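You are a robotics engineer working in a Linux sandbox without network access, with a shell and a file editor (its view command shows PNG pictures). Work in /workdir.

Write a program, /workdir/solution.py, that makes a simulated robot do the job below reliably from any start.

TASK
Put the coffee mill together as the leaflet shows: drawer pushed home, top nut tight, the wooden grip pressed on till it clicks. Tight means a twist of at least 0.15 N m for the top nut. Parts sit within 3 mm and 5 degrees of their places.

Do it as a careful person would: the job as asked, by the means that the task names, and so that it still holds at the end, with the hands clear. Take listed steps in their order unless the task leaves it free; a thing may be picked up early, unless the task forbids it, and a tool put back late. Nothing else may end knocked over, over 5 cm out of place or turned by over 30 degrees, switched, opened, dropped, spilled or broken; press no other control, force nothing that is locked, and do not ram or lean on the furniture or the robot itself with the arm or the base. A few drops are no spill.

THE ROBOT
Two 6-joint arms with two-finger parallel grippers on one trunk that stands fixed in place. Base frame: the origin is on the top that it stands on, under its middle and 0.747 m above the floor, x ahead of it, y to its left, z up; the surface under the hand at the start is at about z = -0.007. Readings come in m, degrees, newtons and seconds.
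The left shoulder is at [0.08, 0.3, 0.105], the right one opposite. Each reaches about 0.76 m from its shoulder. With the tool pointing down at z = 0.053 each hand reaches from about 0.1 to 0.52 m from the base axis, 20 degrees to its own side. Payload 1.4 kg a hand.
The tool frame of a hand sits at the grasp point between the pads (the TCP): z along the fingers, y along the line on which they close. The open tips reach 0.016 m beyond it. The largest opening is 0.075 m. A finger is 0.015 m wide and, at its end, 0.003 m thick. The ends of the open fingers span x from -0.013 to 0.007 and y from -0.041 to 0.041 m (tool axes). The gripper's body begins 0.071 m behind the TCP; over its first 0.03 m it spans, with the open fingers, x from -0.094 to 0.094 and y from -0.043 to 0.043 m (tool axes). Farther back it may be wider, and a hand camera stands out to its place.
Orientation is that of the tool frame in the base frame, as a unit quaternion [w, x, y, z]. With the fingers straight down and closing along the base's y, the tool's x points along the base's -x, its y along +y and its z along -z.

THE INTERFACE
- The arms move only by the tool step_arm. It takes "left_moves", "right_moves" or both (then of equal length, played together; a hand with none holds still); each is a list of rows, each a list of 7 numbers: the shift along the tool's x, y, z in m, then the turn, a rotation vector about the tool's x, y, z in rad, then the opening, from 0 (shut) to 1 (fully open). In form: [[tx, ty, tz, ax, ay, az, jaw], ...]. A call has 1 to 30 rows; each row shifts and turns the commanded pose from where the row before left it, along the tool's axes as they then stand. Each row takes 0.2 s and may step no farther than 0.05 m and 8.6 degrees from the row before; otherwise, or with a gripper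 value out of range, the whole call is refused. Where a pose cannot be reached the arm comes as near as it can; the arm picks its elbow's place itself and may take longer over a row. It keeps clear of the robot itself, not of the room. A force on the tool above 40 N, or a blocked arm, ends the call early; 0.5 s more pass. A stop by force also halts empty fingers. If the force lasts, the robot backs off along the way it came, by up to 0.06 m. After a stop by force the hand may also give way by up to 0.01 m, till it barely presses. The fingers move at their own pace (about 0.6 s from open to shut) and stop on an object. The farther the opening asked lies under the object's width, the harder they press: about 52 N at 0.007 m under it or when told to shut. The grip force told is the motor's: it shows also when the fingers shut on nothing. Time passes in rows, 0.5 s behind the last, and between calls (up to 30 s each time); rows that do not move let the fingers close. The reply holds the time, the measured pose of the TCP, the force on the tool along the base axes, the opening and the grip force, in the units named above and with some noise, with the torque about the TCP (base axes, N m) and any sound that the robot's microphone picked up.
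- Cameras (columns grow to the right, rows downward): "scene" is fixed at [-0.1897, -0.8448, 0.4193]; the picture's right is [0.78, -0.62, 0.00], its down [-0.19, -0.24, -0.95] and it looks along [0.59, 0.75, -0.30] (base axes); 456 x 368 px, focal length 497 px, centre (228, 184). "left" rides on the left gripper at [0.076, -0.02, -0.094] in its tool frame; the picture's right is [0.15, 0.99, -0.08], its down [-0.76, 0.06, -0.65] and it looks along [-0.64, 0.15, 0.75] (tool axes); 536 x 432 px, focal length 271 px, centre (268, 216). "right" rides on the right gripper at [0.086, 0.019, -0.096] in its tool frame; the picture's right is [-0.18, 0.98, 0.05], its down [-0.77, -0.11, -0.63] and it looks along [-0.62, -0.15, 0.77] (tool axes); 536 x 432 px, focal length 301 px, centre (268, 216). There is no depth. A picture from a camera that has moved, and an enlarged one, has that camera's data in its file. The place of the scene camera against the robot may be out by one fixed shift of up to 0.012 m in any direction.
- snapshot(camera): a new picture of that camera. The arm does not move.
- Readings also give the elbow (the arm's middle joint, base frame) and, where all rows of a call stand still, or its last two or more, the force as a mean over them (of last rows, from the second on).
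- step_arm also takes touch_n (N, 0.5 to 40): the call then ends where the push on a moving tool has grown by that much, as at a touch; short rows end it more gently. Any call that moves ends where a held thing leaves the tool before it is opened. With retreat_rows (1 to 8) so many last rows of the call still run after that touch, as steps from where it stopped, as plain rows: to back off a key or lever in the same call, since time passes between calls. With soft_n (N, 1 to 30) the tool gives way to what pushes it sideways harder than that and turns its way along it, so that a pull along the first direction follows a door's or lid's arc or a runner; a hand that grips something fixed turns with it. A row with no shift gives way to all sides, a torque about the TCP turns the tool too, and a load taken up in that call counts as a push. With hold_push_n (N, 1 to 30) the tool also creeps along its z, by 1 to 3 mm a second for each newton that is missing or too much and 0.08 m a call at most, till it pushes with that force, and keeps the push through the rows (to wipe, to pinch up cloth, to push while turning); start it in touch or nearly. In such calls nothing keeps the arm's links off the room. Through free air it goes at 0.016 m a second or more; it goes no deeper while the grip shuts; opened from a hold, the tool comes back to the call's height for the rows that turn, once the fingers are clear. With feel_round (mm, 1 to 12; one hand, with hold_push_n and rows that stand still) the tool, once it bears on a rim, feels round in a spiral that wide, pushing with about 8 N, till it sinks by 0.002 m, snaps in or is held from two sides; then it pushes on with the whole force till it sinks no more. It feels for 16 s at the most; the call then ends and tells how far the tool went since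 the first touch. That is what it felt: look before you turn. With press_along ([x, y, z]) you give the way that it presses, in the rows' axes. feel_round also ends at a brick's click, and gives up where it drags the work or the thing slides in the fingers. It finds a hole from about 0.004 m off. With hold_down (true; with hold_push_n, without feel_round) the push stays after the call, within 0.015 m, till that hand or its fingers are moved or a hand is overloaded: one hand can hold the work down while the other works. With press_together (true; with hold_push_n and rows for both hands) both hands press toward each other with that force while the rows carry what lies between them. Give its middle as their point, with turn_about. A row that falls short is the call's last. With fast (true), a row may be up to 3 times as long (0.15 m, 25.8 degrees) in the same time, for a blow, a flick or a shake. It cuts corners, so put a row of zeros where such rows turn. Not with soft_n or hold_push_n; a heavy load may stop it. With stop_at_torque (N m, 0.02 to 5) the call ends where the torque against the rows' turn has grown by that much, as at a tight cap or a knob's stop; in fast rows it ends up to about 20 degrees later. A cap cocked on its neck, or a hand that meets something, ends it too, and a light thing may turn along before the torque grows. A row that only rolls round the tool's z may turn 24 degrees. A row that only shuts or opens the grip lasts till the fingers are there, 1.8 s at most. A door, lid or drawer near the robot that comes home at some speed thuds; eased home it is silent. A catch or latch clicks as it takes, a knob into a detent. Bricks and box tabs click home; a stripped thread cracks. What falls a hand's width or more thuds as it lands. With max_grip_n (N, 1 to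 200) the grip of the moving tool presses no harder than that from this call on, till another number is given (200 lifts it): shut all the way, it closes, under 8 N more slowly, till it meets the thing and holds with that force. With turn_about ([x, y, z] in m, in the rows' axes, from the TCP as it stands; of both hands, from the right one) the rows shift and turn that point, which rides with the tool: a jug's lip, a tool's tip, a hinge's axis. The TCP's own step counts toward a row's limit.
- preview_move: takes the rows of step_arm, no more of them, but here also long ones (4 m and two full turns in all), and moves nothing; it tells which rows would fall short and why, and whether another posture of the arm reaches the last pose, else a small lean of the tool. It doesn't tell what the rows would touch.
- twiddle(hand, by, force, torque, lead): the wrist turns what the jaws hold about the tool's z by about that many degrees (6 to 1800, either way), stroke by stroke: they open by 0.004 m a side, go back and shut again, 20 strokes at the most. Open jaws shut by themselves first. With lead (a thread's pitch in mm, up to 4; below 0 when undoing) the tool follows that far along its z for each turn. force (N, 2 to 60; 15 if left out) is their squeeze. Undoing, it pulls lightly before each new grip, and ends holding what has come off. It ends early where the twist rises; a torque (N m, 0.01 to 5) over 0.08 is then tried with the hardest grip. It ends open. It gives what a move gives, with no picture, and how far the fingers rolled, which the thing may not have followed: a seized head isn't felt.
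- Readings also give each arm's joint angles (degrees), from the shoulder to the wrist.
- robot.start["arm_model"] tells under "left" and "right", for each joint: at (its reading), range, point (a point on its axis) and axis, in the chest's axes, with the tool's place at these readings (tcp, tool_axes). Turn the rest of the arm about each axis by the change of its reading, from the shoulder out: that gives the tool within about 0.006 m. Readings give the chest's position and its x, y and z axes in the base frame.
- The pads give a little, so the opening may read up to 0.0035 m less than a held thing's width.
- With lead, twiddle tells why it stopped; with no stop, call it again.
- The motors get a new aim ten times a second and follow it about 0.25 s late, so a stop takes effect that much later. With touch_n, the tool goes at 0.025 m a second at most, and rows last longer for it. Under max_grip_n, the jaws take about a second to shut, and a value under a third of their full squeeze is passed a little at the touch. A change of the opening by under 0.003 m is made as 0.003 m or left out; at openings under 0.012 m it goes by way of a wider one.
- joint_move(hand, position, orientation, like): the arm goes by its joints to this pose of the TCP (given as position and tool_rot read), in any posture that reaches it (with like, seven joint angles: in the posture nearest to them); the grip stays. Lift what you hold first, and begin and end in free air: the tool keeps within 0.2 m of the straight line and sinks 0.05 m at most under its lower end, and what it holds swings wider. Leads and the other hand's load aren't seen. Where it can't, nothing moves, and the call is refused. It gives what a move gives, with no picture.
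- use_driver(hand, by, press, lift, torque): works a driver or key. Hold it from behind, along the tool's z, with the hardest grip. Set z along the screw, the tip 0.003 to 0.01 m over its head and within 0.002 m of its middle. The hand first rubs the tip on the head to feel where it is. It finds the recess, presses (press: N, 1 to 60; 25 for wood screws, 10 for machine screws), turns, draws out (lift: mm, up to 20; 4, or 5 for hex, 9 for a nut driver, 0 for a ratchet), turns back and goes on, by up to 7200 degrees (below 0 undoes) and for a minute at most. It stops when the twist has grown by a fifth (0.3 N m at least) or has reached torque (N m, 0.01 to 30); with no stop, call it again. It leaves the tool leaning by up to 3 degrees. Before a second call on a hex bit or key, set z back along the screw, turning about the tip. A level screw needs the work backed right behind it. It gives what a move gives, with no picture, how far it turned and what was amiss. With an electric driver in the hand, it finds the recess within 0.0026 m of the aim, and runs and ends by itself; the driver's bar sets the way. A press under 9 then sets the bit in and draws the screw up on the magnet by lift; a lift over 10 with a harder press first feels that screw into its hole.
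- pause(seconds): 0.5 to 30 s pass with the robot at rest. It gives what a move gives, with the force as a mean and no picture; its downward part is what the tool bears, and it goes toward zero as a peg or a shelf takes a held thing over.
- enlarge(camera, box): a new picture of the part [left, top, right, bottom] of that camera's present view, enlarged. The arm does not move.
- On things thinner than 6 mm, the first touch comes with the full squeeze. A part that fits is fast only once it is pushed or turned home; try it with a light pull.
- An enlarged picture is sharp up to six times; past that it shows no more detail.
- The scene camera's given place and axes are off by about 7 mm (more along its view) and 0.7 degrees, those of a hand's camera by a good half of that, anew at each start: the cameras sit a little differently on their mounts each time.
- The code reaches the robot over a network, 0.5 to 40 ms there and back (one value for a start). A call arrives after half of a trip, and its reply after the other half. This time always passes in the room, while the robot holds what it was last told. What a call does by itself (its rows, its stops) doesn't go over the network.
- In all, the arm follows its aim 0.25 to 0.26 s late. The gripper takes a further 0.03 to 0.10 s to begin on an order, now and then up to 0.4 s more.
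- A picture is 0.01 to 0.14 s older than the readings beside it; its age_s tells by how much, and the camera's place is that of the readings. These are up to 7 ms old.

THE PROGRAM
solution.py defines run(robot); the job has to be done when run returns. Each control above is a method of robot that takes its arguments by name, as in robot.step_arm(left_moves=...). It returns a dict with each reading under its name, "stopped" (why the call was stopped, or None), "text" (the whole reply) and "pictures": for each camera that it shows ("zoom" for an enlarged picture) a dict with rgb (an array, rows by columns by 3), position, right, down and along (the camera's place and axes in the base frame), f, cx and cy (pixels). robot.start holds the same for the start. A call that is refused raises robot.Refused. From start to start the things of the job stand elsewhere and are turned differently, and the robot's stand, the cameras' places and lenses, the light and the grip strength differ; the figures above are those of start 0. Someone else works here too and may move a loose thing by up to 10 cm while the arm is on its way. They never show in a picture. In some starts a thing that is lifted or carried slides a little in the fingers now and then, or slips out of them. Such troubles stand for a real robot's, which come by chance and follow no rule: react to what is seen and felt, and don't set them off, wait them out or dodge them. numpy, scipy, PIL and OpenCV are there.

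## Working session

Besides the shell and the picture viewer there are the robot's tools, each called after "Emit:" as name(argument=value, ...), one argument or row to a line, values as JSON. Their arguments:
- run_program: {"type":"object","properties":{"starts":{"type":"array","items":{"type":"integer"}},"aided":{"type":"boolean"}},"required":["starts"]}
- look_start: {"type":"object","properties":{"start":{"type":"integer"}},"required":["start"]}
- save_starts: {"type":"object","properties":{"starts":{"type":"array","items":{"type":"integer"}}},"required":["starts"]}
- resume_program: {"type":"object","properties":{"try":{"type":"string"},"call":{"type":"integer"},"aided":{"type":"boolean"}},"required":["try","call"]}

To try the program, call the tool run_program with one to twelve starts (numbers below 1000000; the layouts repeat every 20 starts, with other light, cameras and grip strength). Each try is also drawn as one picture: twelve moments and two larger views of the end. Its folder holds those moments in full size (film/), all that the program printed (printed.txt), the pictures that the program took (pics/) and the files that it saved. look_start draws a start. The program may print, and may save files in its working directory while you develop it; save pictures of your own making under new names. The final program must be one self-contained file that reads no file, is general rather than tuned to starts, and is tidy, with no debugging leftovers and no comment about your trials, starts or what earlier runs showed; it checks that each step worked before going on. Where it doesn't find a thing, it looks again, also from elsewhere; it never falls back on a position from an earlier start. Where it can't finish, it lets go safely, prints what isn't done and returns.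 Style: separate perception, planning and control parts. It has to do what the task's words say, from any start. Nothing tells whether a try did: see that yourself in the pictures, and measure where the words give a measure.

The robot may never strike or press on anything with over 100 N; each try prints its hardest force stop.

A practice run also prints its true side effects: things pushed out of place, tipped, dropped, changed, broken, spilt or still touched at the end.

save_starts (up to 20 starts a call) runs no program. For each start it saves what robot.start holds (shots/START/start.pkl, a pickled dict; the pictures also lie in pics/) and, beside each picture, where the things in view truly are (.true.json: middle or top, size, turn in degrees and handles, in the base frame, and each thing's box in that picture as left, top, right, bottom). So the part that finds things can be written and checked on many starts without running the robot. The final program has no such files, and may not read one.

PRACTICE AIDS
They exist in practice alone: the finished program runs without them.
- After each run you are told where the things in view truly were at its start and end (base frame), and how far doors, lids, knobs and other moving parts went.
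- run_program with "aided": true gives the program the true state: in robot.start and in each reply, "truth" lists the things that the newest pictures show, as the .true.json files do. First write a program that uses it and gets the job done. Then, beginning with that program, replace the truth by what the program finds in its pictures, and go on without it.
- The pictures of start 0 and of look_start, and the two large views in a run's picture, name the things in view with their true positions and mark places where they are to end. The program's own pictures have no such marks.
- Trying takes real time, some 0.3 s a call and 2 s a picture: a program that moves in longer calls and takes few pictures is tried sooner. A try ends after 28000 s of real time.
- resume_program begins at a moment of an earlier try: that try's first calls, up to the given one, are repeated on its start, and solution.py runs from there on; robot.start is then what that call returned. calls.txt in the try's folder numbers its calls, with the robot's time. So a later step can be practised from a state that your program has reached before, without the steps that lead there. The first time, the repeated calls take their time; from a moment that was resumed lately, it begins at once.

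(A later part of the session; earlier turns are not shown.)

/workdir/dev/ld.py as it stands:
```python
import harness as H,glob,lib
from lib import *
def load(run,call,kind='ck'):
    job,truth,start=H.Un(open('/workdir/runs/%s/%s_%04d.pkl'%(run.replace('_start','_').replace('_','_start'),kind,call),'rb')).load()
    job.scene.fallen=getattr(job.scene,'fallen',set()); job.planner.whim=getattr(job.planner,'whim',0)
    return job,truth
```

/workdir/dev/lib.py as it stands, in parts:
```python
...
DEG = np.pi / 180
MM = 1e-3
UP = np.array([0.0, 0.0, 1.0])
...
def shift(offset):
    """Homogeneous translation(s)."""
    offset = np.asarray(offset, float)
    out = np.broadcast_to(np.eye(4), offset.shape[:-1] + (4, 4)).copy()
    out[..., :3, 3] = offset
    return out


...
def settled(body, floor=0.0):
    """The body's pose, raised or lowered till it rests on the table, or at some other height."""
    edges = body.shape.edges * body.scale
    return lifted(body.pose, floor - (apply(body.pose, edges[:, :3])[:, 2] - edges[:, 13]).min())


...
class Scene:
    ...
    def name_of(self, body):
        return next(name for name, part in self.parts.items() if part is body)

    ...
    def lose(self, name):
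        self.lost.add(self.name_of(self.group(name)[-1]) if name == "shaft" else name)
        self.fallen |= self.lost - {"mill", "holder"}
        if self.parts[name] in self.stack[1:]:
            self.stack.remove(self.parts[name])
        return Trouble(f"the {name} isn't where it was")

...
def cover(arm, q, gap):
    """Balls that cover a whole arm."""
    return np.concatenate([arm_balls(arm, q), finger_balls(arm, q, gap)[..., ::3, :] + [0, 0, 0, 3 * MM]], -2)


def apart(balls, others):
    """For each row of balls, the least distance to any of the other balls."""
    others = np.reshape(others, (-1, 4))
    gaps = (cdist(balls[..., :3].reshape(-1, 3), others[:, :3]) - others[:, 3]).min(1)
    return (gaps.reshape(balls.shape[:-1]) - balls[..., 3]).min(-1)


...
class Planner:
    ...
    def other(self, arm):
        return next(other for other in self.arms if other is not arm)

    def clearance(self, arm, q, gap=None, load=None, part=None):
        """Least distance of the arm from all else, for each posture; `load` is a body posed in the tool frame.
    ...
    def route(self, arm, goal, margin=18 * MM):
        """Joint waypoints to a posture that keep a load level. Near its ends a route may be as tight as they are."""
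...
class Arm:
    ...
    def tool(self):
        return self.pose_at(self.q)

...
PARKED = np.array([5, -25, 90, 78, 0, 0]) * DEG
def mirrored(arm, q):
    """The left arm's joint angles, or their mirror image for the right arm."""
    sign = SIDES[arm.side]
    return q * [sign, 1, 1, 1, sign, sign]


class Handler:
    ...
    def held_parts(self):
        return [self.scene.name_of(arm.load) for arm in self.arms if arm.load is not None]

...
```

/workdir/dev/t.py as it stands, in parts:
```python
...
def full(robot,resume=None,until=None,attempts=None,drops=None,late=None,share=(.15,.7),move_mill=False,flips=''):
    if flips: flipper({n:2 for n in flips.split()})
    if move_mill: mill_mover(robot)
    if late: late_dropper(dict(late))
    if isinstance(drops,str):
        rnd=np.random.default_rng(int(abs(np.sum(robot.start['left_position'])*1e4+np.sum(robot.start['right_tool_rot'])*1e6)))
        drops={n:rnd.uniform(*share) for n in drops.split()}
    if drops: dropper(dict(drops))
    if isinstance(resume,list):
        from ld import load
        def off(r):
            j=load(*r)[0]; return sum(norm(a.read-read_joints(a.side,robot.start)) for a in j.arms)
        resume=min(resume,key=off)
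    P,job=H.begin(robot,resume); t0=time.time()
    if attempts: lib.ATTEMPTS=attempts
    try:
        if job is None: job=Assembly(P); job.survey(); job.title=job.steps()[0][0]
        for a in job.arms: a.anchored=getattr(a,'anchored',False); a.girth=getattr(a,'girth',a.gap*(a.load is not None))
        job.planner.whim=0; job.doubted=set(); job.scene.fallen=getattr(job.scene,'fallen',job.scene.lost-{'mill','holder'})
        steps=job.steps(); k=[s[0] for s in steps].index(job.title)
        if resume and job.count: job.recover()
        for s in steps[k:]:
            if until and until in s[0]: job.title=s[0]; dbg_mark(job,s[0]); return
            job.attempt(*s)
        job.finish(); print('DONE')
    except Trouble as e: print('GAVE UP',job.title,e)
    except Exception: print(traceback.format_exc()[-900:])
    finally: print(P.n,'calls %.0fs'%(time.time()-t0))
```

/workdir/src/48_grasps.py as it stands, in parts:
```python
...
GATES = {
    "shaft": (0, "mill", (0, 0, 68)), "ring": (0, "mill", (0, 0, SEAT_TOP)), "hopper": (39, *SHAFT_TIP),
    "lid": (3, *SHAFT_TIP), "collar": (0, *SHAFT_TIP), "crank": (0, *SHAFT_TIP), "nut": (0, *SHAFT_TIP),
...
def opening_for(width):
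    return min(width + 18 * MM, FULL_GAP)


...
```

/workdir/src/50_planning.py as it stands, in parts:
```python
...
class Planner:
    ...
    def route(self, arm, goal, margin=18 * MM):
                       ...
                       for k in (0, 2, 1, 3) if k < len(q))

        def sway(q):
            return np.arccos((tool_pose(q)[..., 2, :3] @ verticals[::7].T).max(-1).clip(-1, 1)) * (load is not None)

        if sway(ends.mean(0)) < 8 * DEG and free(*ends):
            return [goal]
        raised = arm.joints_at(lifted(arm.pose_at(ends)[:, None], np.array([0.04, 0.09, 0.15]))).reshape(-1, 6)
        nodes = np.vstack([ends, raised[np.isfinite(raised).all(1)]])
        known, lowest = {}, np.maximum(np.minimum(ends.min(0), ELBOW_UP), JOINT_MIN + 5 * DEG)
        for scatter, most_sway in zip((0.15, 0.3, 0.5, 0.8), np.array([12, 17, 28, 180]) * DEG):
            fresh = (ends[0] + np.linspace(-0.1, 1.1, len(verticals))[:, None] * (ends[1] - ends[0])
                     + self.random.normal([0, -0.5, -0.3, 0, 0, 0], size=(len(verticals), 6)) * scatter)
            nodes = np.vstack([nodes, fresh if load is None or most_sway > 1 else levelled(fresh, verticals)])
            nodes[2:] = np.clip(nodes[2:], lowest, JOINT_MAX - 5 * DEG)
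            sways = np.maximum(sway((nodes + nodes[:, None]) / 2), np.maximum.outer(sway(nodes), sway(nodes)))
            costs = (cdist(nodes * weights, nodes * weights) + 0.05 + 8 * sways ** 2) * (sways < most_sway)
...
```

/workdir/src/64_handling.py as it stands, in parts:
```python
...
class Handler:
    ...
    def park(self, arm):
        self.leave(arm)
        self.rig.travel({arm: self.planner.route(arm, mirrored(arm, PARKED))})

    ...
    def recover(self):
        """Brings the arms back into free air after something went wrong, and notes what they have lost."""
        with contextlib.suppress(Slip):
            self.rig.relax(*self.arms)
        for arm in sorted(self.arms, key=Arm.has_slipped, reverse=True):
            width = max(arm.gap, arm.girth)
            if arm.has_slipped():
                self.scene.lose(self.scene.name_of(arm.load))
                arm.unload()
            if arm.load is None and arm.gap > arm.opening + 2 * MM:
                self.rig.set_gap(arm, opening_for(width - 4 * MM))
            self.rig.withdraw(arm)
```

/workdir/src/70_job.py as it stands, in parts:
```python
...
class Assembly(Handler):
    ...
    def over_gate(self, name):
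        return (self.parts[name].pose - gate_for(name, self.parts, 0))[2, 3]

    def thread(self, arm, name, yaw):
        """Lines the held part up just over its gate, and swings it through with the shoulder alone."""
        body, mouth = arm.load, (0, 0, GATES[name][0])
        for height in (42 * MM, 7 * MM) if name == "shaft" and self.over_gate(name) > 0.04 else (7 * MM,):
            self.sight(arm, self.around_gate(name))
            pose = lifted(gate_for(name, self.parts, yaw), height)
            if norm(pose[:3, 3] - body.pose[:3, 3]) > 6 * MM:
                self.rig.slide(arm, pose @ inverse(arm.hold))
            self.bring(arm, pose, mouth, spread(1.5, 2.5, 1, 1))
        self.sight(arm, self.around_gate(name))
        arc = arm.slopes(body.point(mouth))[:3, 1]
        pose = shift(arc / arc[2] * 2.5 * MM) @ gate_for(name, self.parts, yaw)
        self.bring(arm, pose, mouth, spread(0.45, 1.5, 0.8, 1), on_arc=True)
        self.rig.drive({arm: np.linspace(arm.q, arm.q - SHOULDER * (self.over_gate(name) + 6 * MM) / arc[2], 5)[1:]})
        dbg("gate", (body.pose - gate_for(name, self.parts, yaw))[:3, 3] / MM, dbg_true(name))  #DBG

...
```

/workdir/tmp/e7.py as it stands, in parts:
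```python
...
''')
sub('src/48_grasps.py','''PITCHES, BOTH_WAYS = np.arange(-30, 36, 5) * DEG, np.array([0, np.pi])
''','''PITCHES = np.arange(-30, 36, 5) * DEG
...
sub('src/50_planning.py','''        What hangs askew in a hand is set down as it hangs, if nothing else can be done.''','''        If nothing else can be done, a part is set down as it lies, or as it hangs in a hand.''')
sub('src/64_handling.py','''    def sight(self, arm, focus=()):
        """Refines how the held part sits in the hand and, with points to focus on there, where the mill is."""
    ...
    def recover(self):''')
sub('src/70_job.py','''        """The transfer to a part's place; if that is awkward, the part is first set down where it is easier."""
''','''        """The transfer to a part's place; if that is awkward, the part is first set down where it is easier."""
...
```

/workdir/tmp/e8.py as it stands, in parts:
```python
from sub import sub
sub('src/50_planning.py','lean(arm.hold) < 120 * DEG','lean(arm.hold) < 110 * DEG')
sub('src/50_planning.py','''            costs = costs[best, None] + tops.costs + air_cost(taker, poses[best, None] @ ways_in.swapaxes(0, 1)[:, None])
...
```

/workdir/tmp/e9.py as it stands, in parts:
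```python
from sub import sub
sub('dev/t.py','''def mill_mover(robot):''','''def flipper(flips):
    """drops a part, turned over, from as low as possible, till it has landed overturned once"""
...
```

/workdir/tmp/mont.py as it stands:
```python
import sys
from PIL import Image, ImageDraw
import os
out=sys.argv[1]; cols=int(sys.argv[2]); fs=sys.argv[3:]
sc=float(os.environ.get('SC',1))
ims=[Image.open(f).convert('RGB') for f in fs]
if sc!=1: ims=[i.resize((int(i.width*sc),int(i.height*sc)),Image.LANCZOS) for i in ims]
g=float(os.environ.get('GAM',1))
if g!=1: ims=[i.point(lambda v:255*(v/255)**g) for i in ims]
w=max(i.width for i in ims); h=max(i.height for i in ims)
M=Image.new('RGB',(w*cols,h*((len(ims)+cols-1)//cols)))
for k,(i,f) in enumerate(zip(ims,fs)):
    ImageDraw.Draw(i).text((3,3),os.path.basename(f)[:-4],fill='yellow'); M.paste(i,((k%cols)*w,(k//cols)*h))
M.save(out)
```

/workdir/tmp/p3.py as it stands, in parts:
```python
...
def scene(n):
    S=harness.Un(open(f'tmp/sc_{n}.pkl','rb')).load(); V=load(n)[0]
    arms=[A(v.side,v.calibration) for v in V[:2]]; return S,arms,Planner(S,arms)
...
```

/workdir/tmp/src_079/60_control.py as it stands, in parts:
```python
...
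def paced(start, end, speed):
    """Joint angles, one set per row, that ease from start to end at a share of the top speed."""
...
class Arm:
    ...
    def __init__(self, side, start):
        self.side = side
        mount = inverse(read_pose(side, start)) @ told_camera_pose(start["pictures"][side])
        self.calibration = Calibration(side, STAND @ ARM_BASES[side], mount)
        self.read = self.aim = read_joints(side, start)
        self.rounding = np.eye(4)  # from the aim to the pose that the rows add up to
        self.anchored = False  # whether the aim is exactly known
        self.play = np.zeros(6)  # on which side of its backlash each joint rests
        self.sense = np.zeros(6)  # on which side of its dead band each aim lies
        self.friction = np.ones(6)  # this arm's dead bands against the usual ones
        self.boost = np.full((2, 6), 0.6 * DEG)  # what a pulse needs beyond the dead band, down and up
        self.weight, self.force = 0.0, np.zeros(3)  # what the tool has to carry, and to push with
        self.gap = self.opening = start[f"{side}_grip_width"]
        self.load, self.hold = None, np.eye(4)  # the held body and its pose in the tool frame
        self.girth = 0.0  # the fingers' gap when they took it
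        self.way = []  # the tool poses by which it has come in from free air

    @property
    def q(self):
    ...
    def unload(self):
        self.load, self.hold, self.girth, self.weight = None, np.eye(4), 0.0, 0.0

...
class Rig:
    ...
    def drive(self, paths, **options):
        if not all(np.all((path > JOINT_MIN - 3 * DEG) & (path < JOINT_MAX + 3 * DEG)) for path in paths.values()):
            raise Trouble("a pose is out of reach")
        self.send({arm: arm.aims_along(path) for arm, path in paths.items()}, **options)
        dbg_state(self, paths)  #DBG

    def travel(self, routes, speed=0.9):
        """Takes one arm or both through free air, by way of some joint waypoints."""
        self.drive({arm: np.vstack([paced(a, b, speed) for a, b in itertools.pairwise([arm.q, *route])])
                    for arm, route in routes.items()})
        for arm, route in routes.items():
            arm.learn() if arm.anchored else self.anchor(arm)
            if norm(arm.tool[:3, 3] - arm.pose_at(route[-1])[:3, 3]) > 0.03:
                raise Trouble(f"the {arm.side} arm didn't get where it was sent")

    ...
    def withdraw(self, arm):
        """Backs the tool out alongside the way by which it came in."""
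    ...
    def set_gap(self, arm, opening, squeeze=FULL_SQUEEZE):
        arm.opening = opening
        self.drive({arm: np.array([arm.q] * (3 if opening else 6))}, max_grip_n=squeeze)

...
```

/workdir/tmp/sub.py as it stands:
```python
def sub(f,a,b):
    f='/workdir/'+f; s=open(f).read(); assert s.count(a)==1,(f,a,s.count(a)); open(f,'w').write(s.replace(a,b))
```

```bash
cd /workdir && cat > tmp/h2.py <<'EOF'
from ld import *
lib.dbg=lambda *a,**k:None
for r,c,side in [('080_190',579,1),('080_191',679,0),('080_192',513,1)]:
    job,_=load(r,c); a=job.arms[side]; p=job.planner
    g=mirrored(a,PARKED)
    print(r,(a.q/DEG).round(),(p.other(a).q/DEG).round(),a.tool[:3,3]/MM,job.scene.lost,a.opening,a.gap,a.load)
    print((p.clearance(a,np.linspace(a.q,g,30))/MM).round())
    n=list(job.scene.lost or ['drawer'])[0]; job.parts[n].pose=shift(-UP)
    print((p.clearance(a,np.linspace(a.q,g,30))/MM).round())
    try: print(np.array(p.route(a,g))/DEG)
    except Trouble as e: print(e)
for c in (100,102,104):
    job,_=load('080_190',c); l,r=job.arms
    print(c,(l.q/DEG).round(),(r.q/DEG).round(),l.tool[:3,3]/MM,r.tool[:3,3]/MM,job.held_parts(),apart(cover(l,l.q,l.gap),cover(r,r.q,r.gap))/MM)
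    A,B=cover(l,l.q,l.gap),cover(r,r.q,r.gap); D=cdist(A[:,:3],B[:,:3])-A[:,3:]-B[:,3]; print(np.unravel_index(D.argmin(),D.shape),len(A))
EOF
./py tmp/h2.py; awk '$1>=92 && $1<=106' runs/080_start190/log.txt | grep -v "pulse\|learn\|trim\|glance" | cut -c1-190
```

```text
080_190 [ 74.  70.  56. -80.  50.  93.] [  5. -25.  90.  78.   0.   0.] [326.1 299.1 263.4] {'lid'} 0 0.0 None
[ -1.  -2.  -7. -18. -13. -17.  -9.  -6.  14.  39.  60.  60.  60.  60.  60.  60.  60.  60.  60.  60.  60.  60.  60.  60.  60.  60.  60.  60.  60.  60.]
[ 16.  18.  -7. -18. -11.  11.  17.  27.  60.  60.  60.  60.  60.  60.  60.  60.  60.  60.  60.  60.  60.  60.  60.  60.  60.  60.  60.  60.  60.  60.]
[[ 51.   22.1  87.6  21.1  25.4  32.2]
 [ 24.3   5.7  84.1  31.8  28.8  30.7]
 [ -5.  -25.   90.   78.   -0.   -0. ]]
080_191 [-70.  78.  36. -66. -34. -91.] [ -6. -25.  90.  78.  -0.  -1.] [ 344.5 -338.7  281.3] {'lid'} 0 0.0 None
[-2. -0. -6. -9. -1. -5. -2. 17. 46. 60. 60. 60. 60. 60. 60. 60. 60. 60. 60. 60. 60. 60. 60. 60. 60. 60. 60. 60. 60. 60.]
[16.  7. -6. -9.  5.  1. 11. 27. 60. 60. 60. 60. 60. 60. 60. 60. 60. 60. 60. 60. 60. 60. 60. 60. 60. 60. 60. 60. 60. 60.]
no free way for the left arm
080_192 [ 68.  23. 147. -85. -12. -94.] [  5. -25.  90.  78.  -1.  -0.] [236.5 133.6 142.8] set() 0 0.0 Body(shape=<lib.Shape object at 0x7fe3442625d0>, pose=array([[-0.1, -0.7, -0.7,  0.3],
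       [-0.1,  0.7, -0.7,  0.2],
       [ 1. , -0. , -0.1,  0.1],
       [ 0. ,  0. ,  0. ,  1. ]]), scale=np.float64(1.021547013778285))
[ -2.  -4.  -2.  -6. -11.  -6.  -0.   5.  11.  19.  30.  40.  60.  60.  60.  41.  30.  26.  32.  60.  60.  60.  60.  60.  60.  60.  60.  60.  60.  60.]
[ -2.  -4.  -2.  -6. -11.  -6.  -0.   5.  11.  19.  30.  40.  60.  60.  60.  41.  30.  26.  32.  60.  60.  60.  60.  60.  60.  60.  60.  60.  60.  60.]
[[ 64.2  10.3 136.7 -54.    1.1 -88.9]
 [ 41.1  -8.3 122.9  10.8   5.7 -55. ]
 [ -5.  -25.   90.   78.   -0.   -0. ]]
100 [-41.  59.  39.  58.  54. -23.] [ 59.   0. 103.  62.  12. -38.] [ 366.4 -149.2  113.5] [256.3 -77.3 147.5] [] 23.80921168790688
(np.int64(5), np.int64(11)) 66
102 [-41.  59.  39.  58.  54. -23.] [ 59.   0. 103.  62.  12. -38.] [ 366.4 -149.2  113.5] [256.4 -77.3 147.6] [] 23.81397781822163
(np.int64(5), np.int64(11)) 66
104 [-41.  59.  39.  58.  54. -23.] [ 59.   0. 103.  62.  12. -38.] [ 366.4 -149.2  113.5] [256.4 -77.3 147.6] [] 23.81397781822163
(np.int64(5), np.int64(11)) 66
92 122s    r at [ 336.7 -316.9   40.2] miss [-0.9  1.4  0. ] dq [ 0.1  0.2 -0.3  0.6 -0.3  0. ] 0++--+ F [-1.1  0.   1.3] gap 40.3
93 123s    r at [ 336.9 -318.8   32.6] miss [-0.7 -0.5  4.4] dq [-0.  -0.3 -0.8  1.4  0.1  0. ] 0++-+0 F [-0.9  0.6  6.2] gap 40.3
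94 124s    r at [ 336.9 -318.8   32.8] miss [ 0.  -0.1  0.2] dq [-0. -0. -0.  0.  0. -0.] 000000 F [-1.5  1.7  0.7] gap 40.3
95 125s    r at [ 336.9 -318.9   32.8] miss [ 0. -0. -0.] dq [-0. -0.  0.  0. -0.  0.] 000000 F [-1.5 -0.3 -0.3] gap 54.5
96 126s    r at [ 339.  -318.6   58.5] miss [ 2.1  0.2 -0.4] dq [ 0.1  0.1  0.  -0.6 -0.  -0. ] 0--+00 F [-0.1  0.3 -3.5] gap 54.5
98 126s fit f0098_5_ring ring 0.77 | [0.  0.9 1.3 0.  0.  0.2] [-0.1 -0.7  0.1  0.  -0.  -0.1]
98 126s site [255.  30.   0.] 0.00 cost 3.31 51.53 ['drawer']
98 126s viewpoint -5.18
100 136s TEXT right hand out of reach, approached as far as the arm can: row 1 (row 1: the arm would meet the other arm; short by 0.018 m and 5.0 degrees)
100 136s TROUBLE an arm was stopped short
100 136s MARK put the drawer in
101 137s    l at [ 366.4 -149.2  113.5] miss [0. 0. 0.] dq [0. 0. 0. 0. 0. 0.] 000000 F [-2.9  3.1  0.2] gap 0.0
101 137s    r at [256.4 -77.3 147.6] miss [ 0.  -0.   0.1] dq [-0.  -0.  -0.   0.  -0.  -0.1] 000000 F [-1.3 -4.1 -2.1] gap 0.0
101 137s site [255.  30.   0.] 0.00 cost 3.31 51.53 ['drawer']
101 137s viewpoint -4.68
102 140s TEXT right hand out of reach, approached as far as the arm can: row 1 (row 1: the arm would meet the other arm; short by 0.013 m and 3.0 degrees)
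102 140s TROUBLE an arm was stopped short
102 140s MARK put the drawer in
103 141s    l at [ 366.4 -149.2  113.5] miss [0. 0. 0.] dq [0. 0. 0. 0. 0. 0.] 000000 F [-3.1  3.1 -0.5] gap 0.0
103 141s    r at [256.4 -77.3 147.6] miss [0. 0. 0.] dq [0. 0. 0. 0. 0. 0.] 000000 F [-1.5 -3.9 -2. ] gap 0.0
103 141s site [255.  30.   0.] 0.00 cost 3.79 52.12 ['drawer']
103 141s viewpoint -4.26
104 144s TEXT right hand out of reach, approached as far as the arm can: row 1 (row 1: the arm would meet the other arm; short by 0.013 m and 3.0 degrees)
104 144s TROUBLE an arm was stopped short
104 144s MARK put the drawer in
105 145s    l at [ 366.4 -149.2  113.5] miss [0. 0. 0.] dq [0. 0. 0. 0. 0. 0.] 000000 F [-4.1  2.9  0.3] gap 0.0
105 145s    r at [256.4 -77.3 147.6] miss [0. 0. 0.] dq [0. 0. 0. 0. 0. 0.] 000000 F [-2.3 -4.8 -2.6] gap 0.0
106 149s    l at [380.7 299.1 233.8] miss [ 7.6 -2.1 -7.3] dq [-0.5  2.3 -0.9 -0.1 -0.   0.9] +-++-+ F [ 4.8 -0.7  4.1] gap 0.0
```

```bash
cd /workdir && awk '$1>=395 && $1<=568' runs/080_start191/log.txt | grep -E "gate|down|seat|placed|take|jiggle|TROUBLE|fit f" | cut -c1-230 | sed 's/f0[0-9_a-z]* //' | head -70
```

```text
395 630s fit drawer 0.62 mill 0.71 | [ 0.7  0.5  1.  -0.   0.7 -0.3] [-0.2  1.   0.9  0.   0.  -0.1] [-0.7  1.   1.2  0.1 -0.  -0. ]
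398 633s fit mill 0.78 | [ 0.2 -0.1  0.6  0.   0.   0.1] [ 0.1  0.6  1.6  0.1 -0.1  0.1]
398 633s take shaft right 0.16 [22.9 18.4 89.9 43.1 -2.8 -3.8 51.1  8.  76.8 66.3 -5.3 -7.  51.3  5.  93.4 52.6 -5.2 -6.9]
402 639s fit shaft 0.78 holder 0.92 | [ 1.3  0.2  0.3  0.   0.  -0. ] [-0.1  0.1 -0.3  0.1 -0.2  0. ] [ 0.   0.2  0.2  0.1 -0.1  0. ]
408 642s fit shaft 0.75 holder 0.89 | [-0.   0.   0.8  0.   0.   0.2] [ 0.1 -0.  -0.1 -0.1  0.1  0. ] [ 0.4  0.   0.2 -0.1 -0.   0.1]
415 649s fit shaft 0.72 | [ 0.3 -0.3 -0.7  0.   0.2  0.7] [ 0.2  0.2 -0.  -0.   0.   0.1]
418 652s fit shaft 0.68 mill 0.78 drawer 0.00 | [ 0.1  0.2  0.2 -0.1  0.1  0.9] [ 1.  -1.2 -0.4  0.   0.  -0.2] [ 0.4 -0.8 -0.7 -0.1 -0.1 -0. ]
423 655s fit shaft 0.70 mill 0.79 drawer 0.10 | [-0.4 -0.4  0.2  0.1 -0.   1.1] [-1.   1.  -0.2  0.   0.  -0. ] [-0.4  0.4 -0.5 -0.1  0.  -0. ]
430 662s fit shaft 0.66 mill 0.83 drawer 0.28 | [-0.2 -0.4  0.   0.2 -0.1  0.4] [ 1.2 -1.2  0.4  0.   0.  -0.1] [ 0.9 -0.8 -0.2 -0.1  0.  -0.1]
443 674s gate [0.2 3.3 7.2] TRUE shaft c=[ -2.2   1.1 143.5] yaw -2 tilt 0 z [ 75. 213.]
445 674s fit shaft 0.64 mill 0.85 drawer 0.07 | [-0.2 -0.1  0.2  0.1 -0.   0.9] [-0.2  0.5 -1.2  0.   0.  -0. ] [ 0.7 -0.5 -1.1 -0.   0.  -0. ]
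446 676s seat shaft [ 2.9 18.3  0.2] TRUE shaft c=[ -2.2   1.1 143.5] yaw -2 tilt 0 z [ 75. 213.]
448 676s fit shaft 0.65 mill 0.83 drawer 0.08 | [ 0.2  0.1 -0.1 -0.1  0.1  0.5] [-0.2  0.1  0.9  0.   0.   0.1] [ 0.5 -0.3 -0.5 -0.1  0.  -0. ]
462 688s fit shaft 0.65 mill 0.85 drawer 0.00 | [-0.   0.   0.1  0.   0.   0.4] [ 0.3 -0.2  0.   0.   0.   0. ] [ 0.8 -0.5 -0.5 -0.1  0.  -0. ]
475 700s gate [-0.3  3.3  7.7] TRUE shaft c=[ -0.9   1.4 143.5] yaw -3 tilt 1 z [ 75. 213.]
477 700s fit shaft 0.64 mill 0.84 drawer 0.00 | [-0.  -0.1  0.2 -0.   0.   0.4] [-1.   0.5 -0.7  0.   0.   0. ] [-0.  -0.  -1.1 -0.1  0.1 -0. ]
478 702s seat shaft [ 2.8 18.3  0.7] TRUE shaft c=[ -1.7   1.9 143.5] yaw -3 tilt 1 z [ 75. 213.]
480 702s fit shaft 0.66 mill 0.87 drawer 0.04 | [ 0.1  0.2 -0.1 -0.   0.   0.6] [ 0.4 -0.   0.7  0.   0.   0. ] [ 0.3 -0.2 -0.6 -0.1  0.  -0. ]
494 713s fit shaft 0.67 mill 0.85 drawer 0.08 | [-0.1 -0.1 -0.1  0.  -0.1  0.4] [ 0.5 -0.5  0.2  0.   0.  -0.1] [ 0.9 -0.5 -0.3 -0.1  0.  -0. ]
507 726s gate [-0.1  3.1  7.3] TRUE shaft c=[ -1.7   1.9 143.5] yaw -5 tilt 0 z [ 75. 213.]
509 726s fit shaft 0.64 mill 0.83 drawer 0.11 | [-0.2 -0.1  0.1  0.1 -0.1  0.3] [-1.2  0.4 -1.2  0.   0.   0.1] [-0.3 -0.2 -1.3 -0.   0.1 -0. ]
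510 728s seat shaft [ 3.7 18.7  0.7] TRUE shaft c=[ -1.7   1.9 143.5] yaw -5 tilt 0 z [ 75. 213.]
512 728s fit shaft 0.65 mill 0.83 drawer 0.16 | [ 0.2  0.2 -0.  -0.2  0.2  0.6] [0.3 0.6 1.3 0.  0.  0.1] [-0.   0.2 -0.3 -0.1  0.1  0. ]
526 739s fit shaft 0.64 mill 0.84 drawer 0.00 | [ 0.  -0.  -0.  -0.  -0.   0.3] [ 0.2 -0.8 -0.4  0.   0.   0. ] [ 0.3 -0.5 -0.8 -0.1  0.1 -0. ]
539 752s gate [1.3 3.1 7.7] TRUE shaft c=[ -2.1   3.3 143.5] yaw -6 tilt 1 z [ 75. 213.]
541 752s fit shaft 0.65 mill 0.81 drawer 0.12 | [-0.1 -0.   0.3 -0.1  0.1  0.5] [-0.1  0.5 -0.7  0.   0.  -0.1] [ 0.1  0.1 -1.1 -0.1  0.1 -0. ]
542 754s seat shaft [ 2.6 18.9  1. ] TRUE shaft c=[ -2.1   3.3 143.5] yaw -6 tilt 1 z [ 75. 213.]
542 754s TROUBLE the shaft doesn't go down
547 757s fit mill 0.76 | [-0.6 -0.3  1.4  0.   0.   0.1] [-0.3  0.   0.5  0.   0.1  0.1]
550 758s fit shaft 0.65 mill 0.79 drawer 0.41 | [ 0.5  0.2 -0.3 -0.1  0.1 -0.2] [ 1.3 -0.2  0.3  0.   0.  -0.1] [ 1.1 -0.5 -0.3 -0.  -0.2  0. ]
553 760s fit shaft 0.74 mill 0.77 drawer 0.12 | [-0.   0.  -0.2 -0.1 -0.  -0. ] [-0.1  0.  -0.1  0.   0.   0.1] [ 1.  -0.2 -0.1 -0.1 -0.1  0.1]
558 764s fit shaft 0.65 mill 0.85 drawer 0.00 | [-0.3 -0.2  0.3  0.1 -0.1 -0.1] [-0.7  0.2 -0.4  0.   0.  -0. ] [ 0.6  0.1 -0.3 -0.1 -0.   0.1]
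560 766s gate [-0.1  0.1 -4.5] TRUE shaft c=[ -0.9   1.4 130.5] yaw -7 tilt 2 z [ 62. 201.]
561 768s down [0.7 0.2 0.8]
563 768s fit shaft 0.75 mill 0.87 drawer 0.00 | [-0.1 -0.   0.3 -0.2  0.2  0.5] [ 0.3  0.   0.4  0.   0.  -0. ] [ 0.8 -0.  -0.  -0.1 -0.   0.1]
564 769s seat shaft [0.3 0.6 0.6] TRUE shaft c=[  0.4  -0.4 126.5] yaw -6 tilt 1 z [ 58. 196.]
568 771s fit shaft 0.73 mill 0.85 drawer 0.00 | [-0.1  0.6  0.1 -0.1  0.  -3. ] [ 0.2 -0.  -0.5  0.   0.  -0. ] [-0.   0.1  0.  -0.1  0.   0. ] [ 1.   0.1 -0.5 -0.1 -0.   0. ]
568 771s placed shaft [0.2 0.6 0.4] TRUE shaft c=[  0.4  -0.4 126.5] yaw -6 tilt 0 z [ 58. 196.]
```

```bash
cd /workdir && awk '$1>=293 && $1<=365' runs/080_start190/log.txt | grep -E " gap [0-9.]+ [0-9]|take|TROUBLE|fit f" | cut -c1-170 | tail -24; ls runs/080_start190/f03[0-4]*drawer* | tail -12
```

```text
293 450s fit f0293_33_drawer drawer 0.21 | [  4.8 -15.2  -1.    5.8   2.1   0.1] [ 0.7  0.3  0.4  0.  -0.2 -0. ]
293 450s fit f0293_34_drawer drawer 0.29 | [-10.9   3.   -4.7   3.4   1.4   0.2] [-1.3  1.  -1.2  0.1  0.4  0.1]
293 450s fit f0293_35_drawer drawer 0.22 | [-15.    1.5  -3.7   3.1   0.8   0.3] [-1.2  1.1  0.7  0.3  0.1  0.2]
293 450s fit f0293_36_drawer drawer 0.29 | [  6.9 -12.    2.6   6.3   3.4   0.4] [ 0.4  1.   0.8  0.3 -0.   0. ]
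293 450s fit f0293_37_drawer drawer 0.39 | [-13.8  -8.8  -1.3  -0.1  -1.1   0.2] [ 0.   0.5 -1.1 -0.1  0.   0. ]
293 450s fit f0293_38_drawer drawer 0.86 | [-0.   0.2 -0.7  0.1 -0.9  0.1] [-0.5  0.6 -1.2 -0.1  0.  -0. ]
294 455s take drawer left 1.18 [-13.6  44.2  65.7  63.4  -7.2 -45.3 -30.2 -29.3 134.  -13.9  40.3  66.4 -36.2 -21.5 129.7 -17.6  34.3  66.3]
298 460s fit f0298_39_drawer drawer 0.92 | [ 0.4  0.1  1.3  0.3  0.3 -0. ] [-0.2  0.5 -0.6 -0.1  0.2 -0.2]
303 462s fit f0303_40_drawer drawer 0.90 | [-0.   0.1 -0.5 -0.1  0.3  0.2] [-0.2  0.3 -1.1 -0.1  0.  -0. ]
311 471s gap 56.10 56.48
314 472s fit f0314_41_drawer drawer 0.92 | [-0.1 -0.5  0.2  0.2 -0.2 -0.2] [-0.1 -0.  -1.  -0.1  0.  -0.2]
320 489s fit f0320_42_drawer drawer 0.86 | [-1.2 -1.   1.7 -0.3  0.  -0.5]
323 491s fit f0323_43_drawer drawer 0.78 | [-0.1 -0.4 -0.   0.2  0.1 -0.1]
325 494s gap 56.40 56.68
330 498s fit f0330_44_drawer drawer 0.84 | [ 0.7 -0.8 -0.4 -0.1  0.1 -0.1] [ 0.5 -2.5  1.4 -0.2  0.  -0.3]
335 512s fit f0335_45_mill mill 0.75 | [ 1.5  0.4  0.8  0.   0.  -0. ] [-0.3  1.4 -0.7  0.1 -0.1  0.1]
338 518s fit f0338_46_drawer drawer 0.87 | [-0.2 -0.1  0.   0.  -0.1  0.2] [-0.5 -1.3  0.3  0.1 -0.1 -0. ]
345 525s fit f0345_47_drawer drawer 0.88 | [ 0.6 -0.2  3.   0.   0.   0.1] [-0.1 -1.1  0.7  0.  -0.2 -0. ]
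347 532s fit f0347_48_mill mill 0.80 | [ 0.9 -0.6 -0.5  0.   0.   0.1]
347 532s take drawer right 0.68 [ 77.1  28.4  93.6  30.9  21.2  36.7  14.6 -14.6 127.9  57.9 -34.1 -72.1  33.7  -6.9 132.9  33.6 -29.2 -50.3]
350 534s fit f0350_49_drawer drawer 0.85 | [ 0.2  0.  -0.2  0.   0.  -0.1]
355 537s fit f0355_50_drawer drawer 0.85 | [-0.6 -0.1 -0.3  0.   0.   0.2]
363 545s gap 56.40 56.68
365 547s fit f0365_51_drawer drawer 0.85 | [ 0.   0.4  0.2  0.1  0.3 -0.4]
runs/080_start190/f0303_40_drawer.jpg
runs/080_start190/f0314_41_drawer.jpg
runs/080_start190/f0320_42_drawer.jpg
runs/080_start190/f0323_43_drawer.jpg
runs/080_start190/f0330_44_drawer.jpg
runs/080_start190/f0338_46_drawer.jpg
runs/080_start190/f0345_47_drawer.jpg
```

```bash
cd /workdir && awk '$1>=423 && $1<=446' runs/080_start191/log.txt | grep -v "fit f\|learn" | cut -c1-170 | head -40; awk '$1>=542 && $1<=561' runs/080_start191/log.txt | grep " at " | cut -c1-170; SC=0.7 python3 tmp/mont.py tmp/m.png 1 runs/080_start191/f0445*.jpg runs/080_start191/f0563*.jpg
```

```text
424 658s    r at [280.1  -6.8 183.5] miss [-1.7 -2.2  2.2] dq [ 0.  -0.6  0.1  0.4  0.  -0.3] +-+-++ F [5.2 3.1 4.5] gap 8.4
424 658s trim 0 [ 1.4  2.3 -2.2  0.1  0.2 -0.3]
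425 659s pulse [ 0.   4.8 -0.  -5.   0.   2.8] [ 0.1  1.4  1.2 -9.6  0.5  6.9] [11.9  6.2  8.2  5.3  6.7  6.2]
425 659s trim 1 [-0.9 -2.1 -2.  -0.6  0.3  0.3]
426 660s pulse [ 0.   2.5  0.   3.7  0.  -3.3] [-0.7 -0.1  0.2  0.1 -0.5 -3.6] [11.9  7.7  8.2  9.7  6.7  6. ]
426 660s trim 2 [-1.5 -1.5 -1.9 -0.5  0.4  0. ]
427 660s pulse [0.  2.4 0.  3.4 0.  0. ] [ 0.2 -0.2  0.2 -0.1  0.1  0. ] [11.9  9.9  8.2 11.9  6.7  5.8]
427 660s trim 3 [-1.4 -1.5 -2.  -0.5  0.5  0. ]
428 662s pulse [ 0.   2.5 -0.   3.4  0.   0. ] [ 0.   0.1  0.   0.2 -0.4 -0.9] [11.9 12.1  8.2 14.1  6.7  5.8]
428 662s trim 4 [-1.3 -1.4 -1.8 -0.5  0.4 -0.1]
430 662s trim 0 [ 0.3 -2.  -6.  -0.7  0.5 -0.6]
431 663s pulse [0.  8.8 0.  2.3 4.7 4.2] [ 0.5  2.1 -1.6  0.8  1.   3.8] [11.9 14.3  8.2 15.   9.   4.2]
431 663s trim 1 [ 0.6 -2.4 -5.5 -0.7  0.4 -0.2]
432 664s pulse [0.  7.8 0.  2.7 4.2 0. ] [ 0.4  1.9 -2.9  2.4  0.8 -0.1] [11.9 15.   8.2 15.  11.2  5.8]
432 664s trim 2 [ 0.5 -2.3 -5.6 -0.5  0.3 -0.2]
433 665s pulse [0.  7.9 0.  2.6 3.9 0. ] [ 0.  -0.2  0.  -0.1  0.  -0.4] [11.9 15.   8.2 15.  13.4  5.8]
433 665s trim 3 [ 0.4 -2.3 -5.7 -0.5  0.4 -0.3]
434 666s pulse [0.  8.  0.  2.7 3.8 0. ] [ 0.   0.2 -0.1  0.   0.3  0. ] [11.9 15.   8.2 15.  15.   5.8]
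434 666s trim 4 [ 0.3 -2.2 -5.7 -0.5  0.4 -0.3]
435 666s pulse [ 0.   8.  -0.   2.8  3.5  0. ] [ 0.  -0.   0.  -0.3 -0.   0.4] [11.9 15.   8.2 15.  15.   5.8]
435 666s trim 5 [ 0.3 -2.4 -5.7 -0.5  0.4 -0.2]
436 668s pulse [ 0.   8.  -0.   3.   3.6  0. ] [ 0.   0.2 -0.2  0.1 -0.1  0.1] [11.9 15.   8.2 15.  15.   5.8]
436 668s trim 6 [ 0.3 -2.5 -5.7 -0.5  0.4 -0.2]
437 668s pulse [ 0.   7.9 -0.   3.1  3.8  0. ] [ 0.1  2.2 -3.   2.3 -0.2  0.1] [11.9 15.   8.2 15.  15.   5.8]
437 668s trim 7 [ 0.3 -2.6 -5.7 -0.4  0.3 -0.2]
438 669s pulse [0.  7.7 0.  3.2 4.1 0. ] [ 0.5  0.7 -1.   0.9  0.4  0.1] [11.9 15.   8.2 15.  15.   5.8]
438 669s trim 8 [ 0.5 -2.6 -5.7 -0.4  0.2 -0.3]
439 670s pulse [0.  7.7 0.  3.1 4.4 0. ] [-0.3  0.1 -0.  -0.1 -0.2 -0. ] [11.9 15.   8.2 15.  15.   5.8]
439 670s trim 9 [ 0.4 -2.6 -5.7 -0.4  0.2 -0.2]
440 671s pulse [0.  7.7 0.  3.2 4.2 0. ] [-0.2  1.6 -2.6  2.1  0.  -0.1] [11.9 15.   8.2 15.  15.   5.8]
440 671s trim 10 [ 0.3 -2.5 -5.8 -0.3  0.2 -0.2]
441 672s pulse [0.  7.8 0.  3.1 3.9 0. ] [ 0.   2.6 -2.9  2.8 -0.  -0.2] [11.9 15.   8.2 15.  15.   5.8]
441 672s trim 11 [ 0.5 -2.2 -5.5 -0.1  0.  -0.2]
442 673s pulse [ 0.   7.3 -0.   2.5  3.9  0. ] [-0.3  0.2 -0.4  0.2  0.  -0.1] [11.9 15.   8.2 15.  15.   5.8]
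443 674s    r at [283.8  -2.3 181.9] miss [-1.4 -1.5 13.1] dq [-0.1 -2.  -0.1 -0.  -0.1  0.1] 0+0000 F [-4.8 -5.7  3.6] gap 8.4
443 674s gate [0.2 3.3 7.2] TRUE shaft c=[ -2.2   1.1 143.5] yaw -2 tilt 0 z [ 75. 213.]
446 676s    r at [283.4  -2.2 182.9] miss [-0.3  0.   0.9] dq [ 0.  -0.1 -0.1  0.1 -0.  -0.1] 000000 F [-0.5  0.7  0.7] gap 8.4
446 676s seat shaft [ 2.9 18.3  0.2] TRUE shaft c=[ -2.2   1.1 143.5] yaw -2 tilt 0 z [ 75. 213.]
542 754s    r at [285.1  -0.9 183.2] miss [ 0.3 -0.4  1.3] dq [-0.  -0.1 -0.2  0.2  0.1 -0. ] 000000 F [0.  0.9 0.4] gap 8.4
543 754s    l at [249.2 142.4 182.9] miss [0.  0.2 0.1] dq [ 0. -0. -0.  0.  0. -0.] 000000 F [ 0.6 -1.3  0.3] gap 0.0
543 754s    r at [285.2  -1.  183.2] miss [ 0.1 -0.1  0. ] dq [-0.  -0.   0.   0.  -0.1 -0. ] 000000 F [-1.9 -1.4 -1.1] gap 8.4
544 756s    r at [284.5  -2.2 220.3] miss [-0.6 -1.2 -2.8] dq [ 0.  -0.4  1.  -0.5  0.  -0.4] 0+-+00 F [-5.1 -5.  -7.9] gap 8.4
545 757s    l at [249.7 142.3 180.5] miss [-0.3  1.5  0.1] dq [ 0.3 -0.2  0.   0.3 -0.1  0.1] -++--- F [0.3 2.1 2.9] gap 0.0
548 758s    r at [279.7  -4.9 219.3] miss [-2.5 -0.7 -2.1] dq [ 0.3 -0.1  0.4  0.2  0.1 -0. ] +-+-++ F [4.6 4.2 3.9] gap 8.4
554 762s    r at [280.9  -5.7 183.5] miss [-1.5 -0.6  1.2] dq [-0.  -0.1 -0.2  0.4 -0.4 -0.3] --+--- F [2.2 5.9 4. ] gap 8.4
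560 766s    r at [283.9  -2.4 170.1] miss [-0.3  0.2  1.5] dq [ 0.1 -0.3  0.1 -0.2 -0.  -0. ] 0+0000 F [-0.4 -1.6 -1.5] gap 8.4
561 768s    r at [281.6  -5.6 166.5] miss [-0.5 -1.   5.8] dq [-0.  -0.9 -0.1  0.1 -0.  -0.2] 0-+-0- F [2.9 4.  4.7] gap 8.4
```

View /workdir/tmp/m.png

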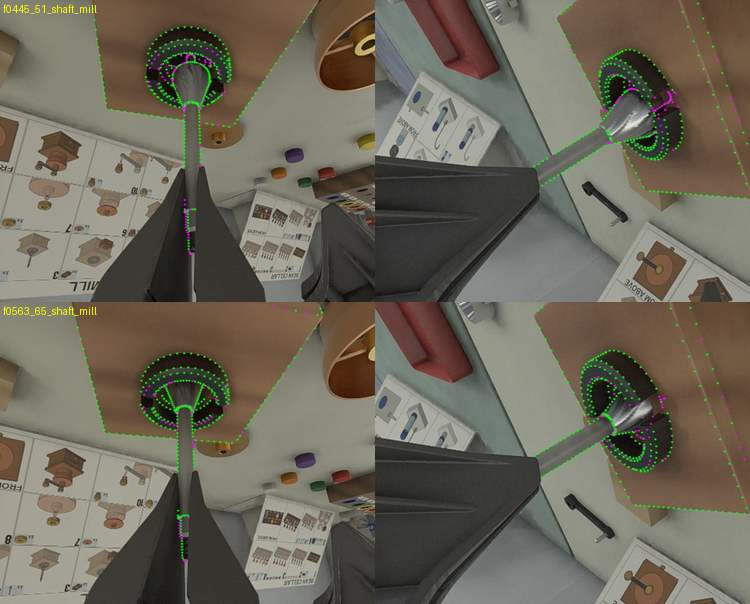

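```bash
cd /workdir && grep -h "seat shaft" runs/0[4-8]*/log.txt | sed 's/.*seat shaft \[ *//; s/\].*//' | awk '{printf "%d\n",$2+0.5}' | sort -n | uniq -c; grep -h "gate.*TRUE shaft" runs/0[4-8]*/log.txt | sed 's/.*gate \[ *//; s/\].*//' | awk '{printf "%.0f\n",$3}' | sort -n | uniq -c
```

```text
     14 0
     43 1
      3 18
      3 19
      1 -9
      5 -8
     11 -7
     20 -6
     13 -5
      8 -4
      3 7
      3 8
```

```bash
cd /workdir && cat > tmp/e10.py <<'EOF'
from sub import sub
sub('src/48_grasps.py','"mill", (0, 0, 68))','"mill", (0, 0, 76))')
sub('src/70_job.py','(42 * MM, 7 * MM) if name == "shaft" and self.over_gate(name) > 0.04','(34 * MM, 7 * MM) if name == "shaft" and self.over_gate(name) > 0.03')
sub('src/60_control.py','''        self.way = []  # the tool poses by which it has come in from free air
''','''        self.way = []  # the tool poses by which it has come in from free air
        self.trail = []  # the postures by which it last travelled
''')
sub('src/60_control.py','''        self.drive({arm: np.vstack([paced(a, b, speed) for a, b in itertools.pairwise([arm.q, *route])])
                    for arm, route in routes.items()})
''','''        for arm, route in routes.items():
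            arm.trail = [arm.q, *route]
        self.drive({arm: np.vstack([paced(a, b, speed) for a, b in itertools.pairwise(arm.trail)]) for arm in routes})
''')
sub('src/50_planning.py','nodes = np.vstack([ends, raised[np.isfinite(raised).all(1)]])','nodes = np.vstack([ends, raised[np.isfinite(raised).all(1)], *arm.trail[:-1]])')
sub('src/64_handling.py','''                self.scene.lose(self.scene.name_of(arm.load))
                arm.unload()
''','''                self.scene.lose(self.scene.name_of(arm.load))
                arm.load.pose = settled(arm.load)
                arm.unload()
''')
sub('src/64_handling.py','''                self.rig.set_gap(arm, opening_for(width - 4 * MM))
            self.rig.withdraw(arm)
''','''                self.rig.set_gap(arm, opening_for(width - 4 * MM))
            self.rig.withdraw(arm)
        for arm in self.arms:
            if apart(*(cover(each, each.q, each.gap) for each in self.arms)) < 30 * MM:
                with contextlib.suppress(Trouble):
                    self.park(arm)
''')
sub('dev/t.py',"for a in job.arms: a.anchored","for a in job.arms: a.trail=getattr(a,'trail',[]); a.anchored")
sub('dev/ld.py',"    return job,truth","    for a in job.arms: a.trail=getattr(a,'trail',[])\n    return job,truth")
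EOF
./py tmp/e10.py; python3 build.py; grep -n "def route" -A3 src/50_planning.py | head
SC=0.6 python3 tmp/mont.py tmp/m.png 2 runs/080_start190/f0320*.jpg runs/080_start190/f0330*.jpg runs/080_start190/film/11* runs/080_start191/film/11*
```

```text
169:    def route(self, arm, goal, margin=18 * MM):
170-        """Joint waypoints to a posture that keep a load level. Near its ends a route may be as tight as they are."""
171-        load = None if arm.load is None else arm.load.at(arm.hold)
172-        ends = np.array([arm.q, goal])
```

View /workdir/runs/080_start191/film.png

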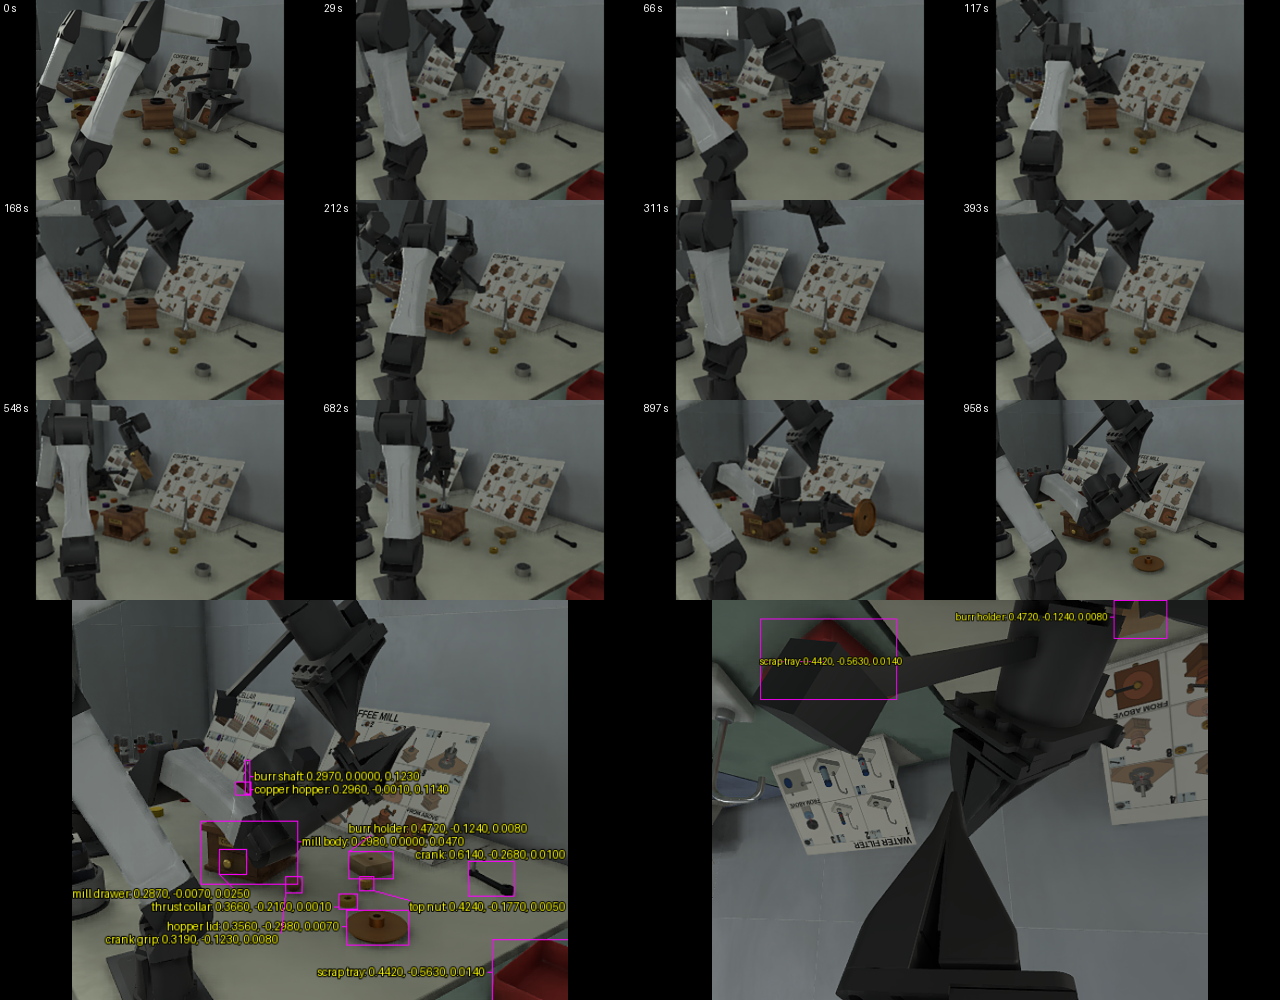

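```bash
cd /workdir && ls runs/080_start191/film runs/080_start190/film; python3 -c "
import cv2,glob,numpy as np
im=cv2.imread(glob.glob('runs/080_start191/film/10*')[0]); print(im.shape)
h,w=im.shape[:2]; x,y=int((865-676)/248*w),int(119/200*h)
c=cv2.resize(im[y-50:y+50,x-60:x+60],None,fx=6,fy=6,interpolation=cv2.INTER_CUBIC)
cv2.imwrite('tmp/m.png',((c/255)**.5*255).astype(np.uint8))"
```

```text
runs/080_start190/film:
00_0s.png
01_30s.png
02_67s.png
03_123s.png
04_161s.png
05_205s.png
06_291s.png
07_363s.png
08_455s.png
09_560s.png
10_771s.png
11_877s.png

runs/080_start191/film:
00_0s.png
01_29s.png
02_66s.png
03_117s.png
04_168s.png
05_212s.png
06_311s.png
07_393s.png
08_548s.png
09_682s.png
10_897s.png
11_958s.png
(400, 640, 3)
```

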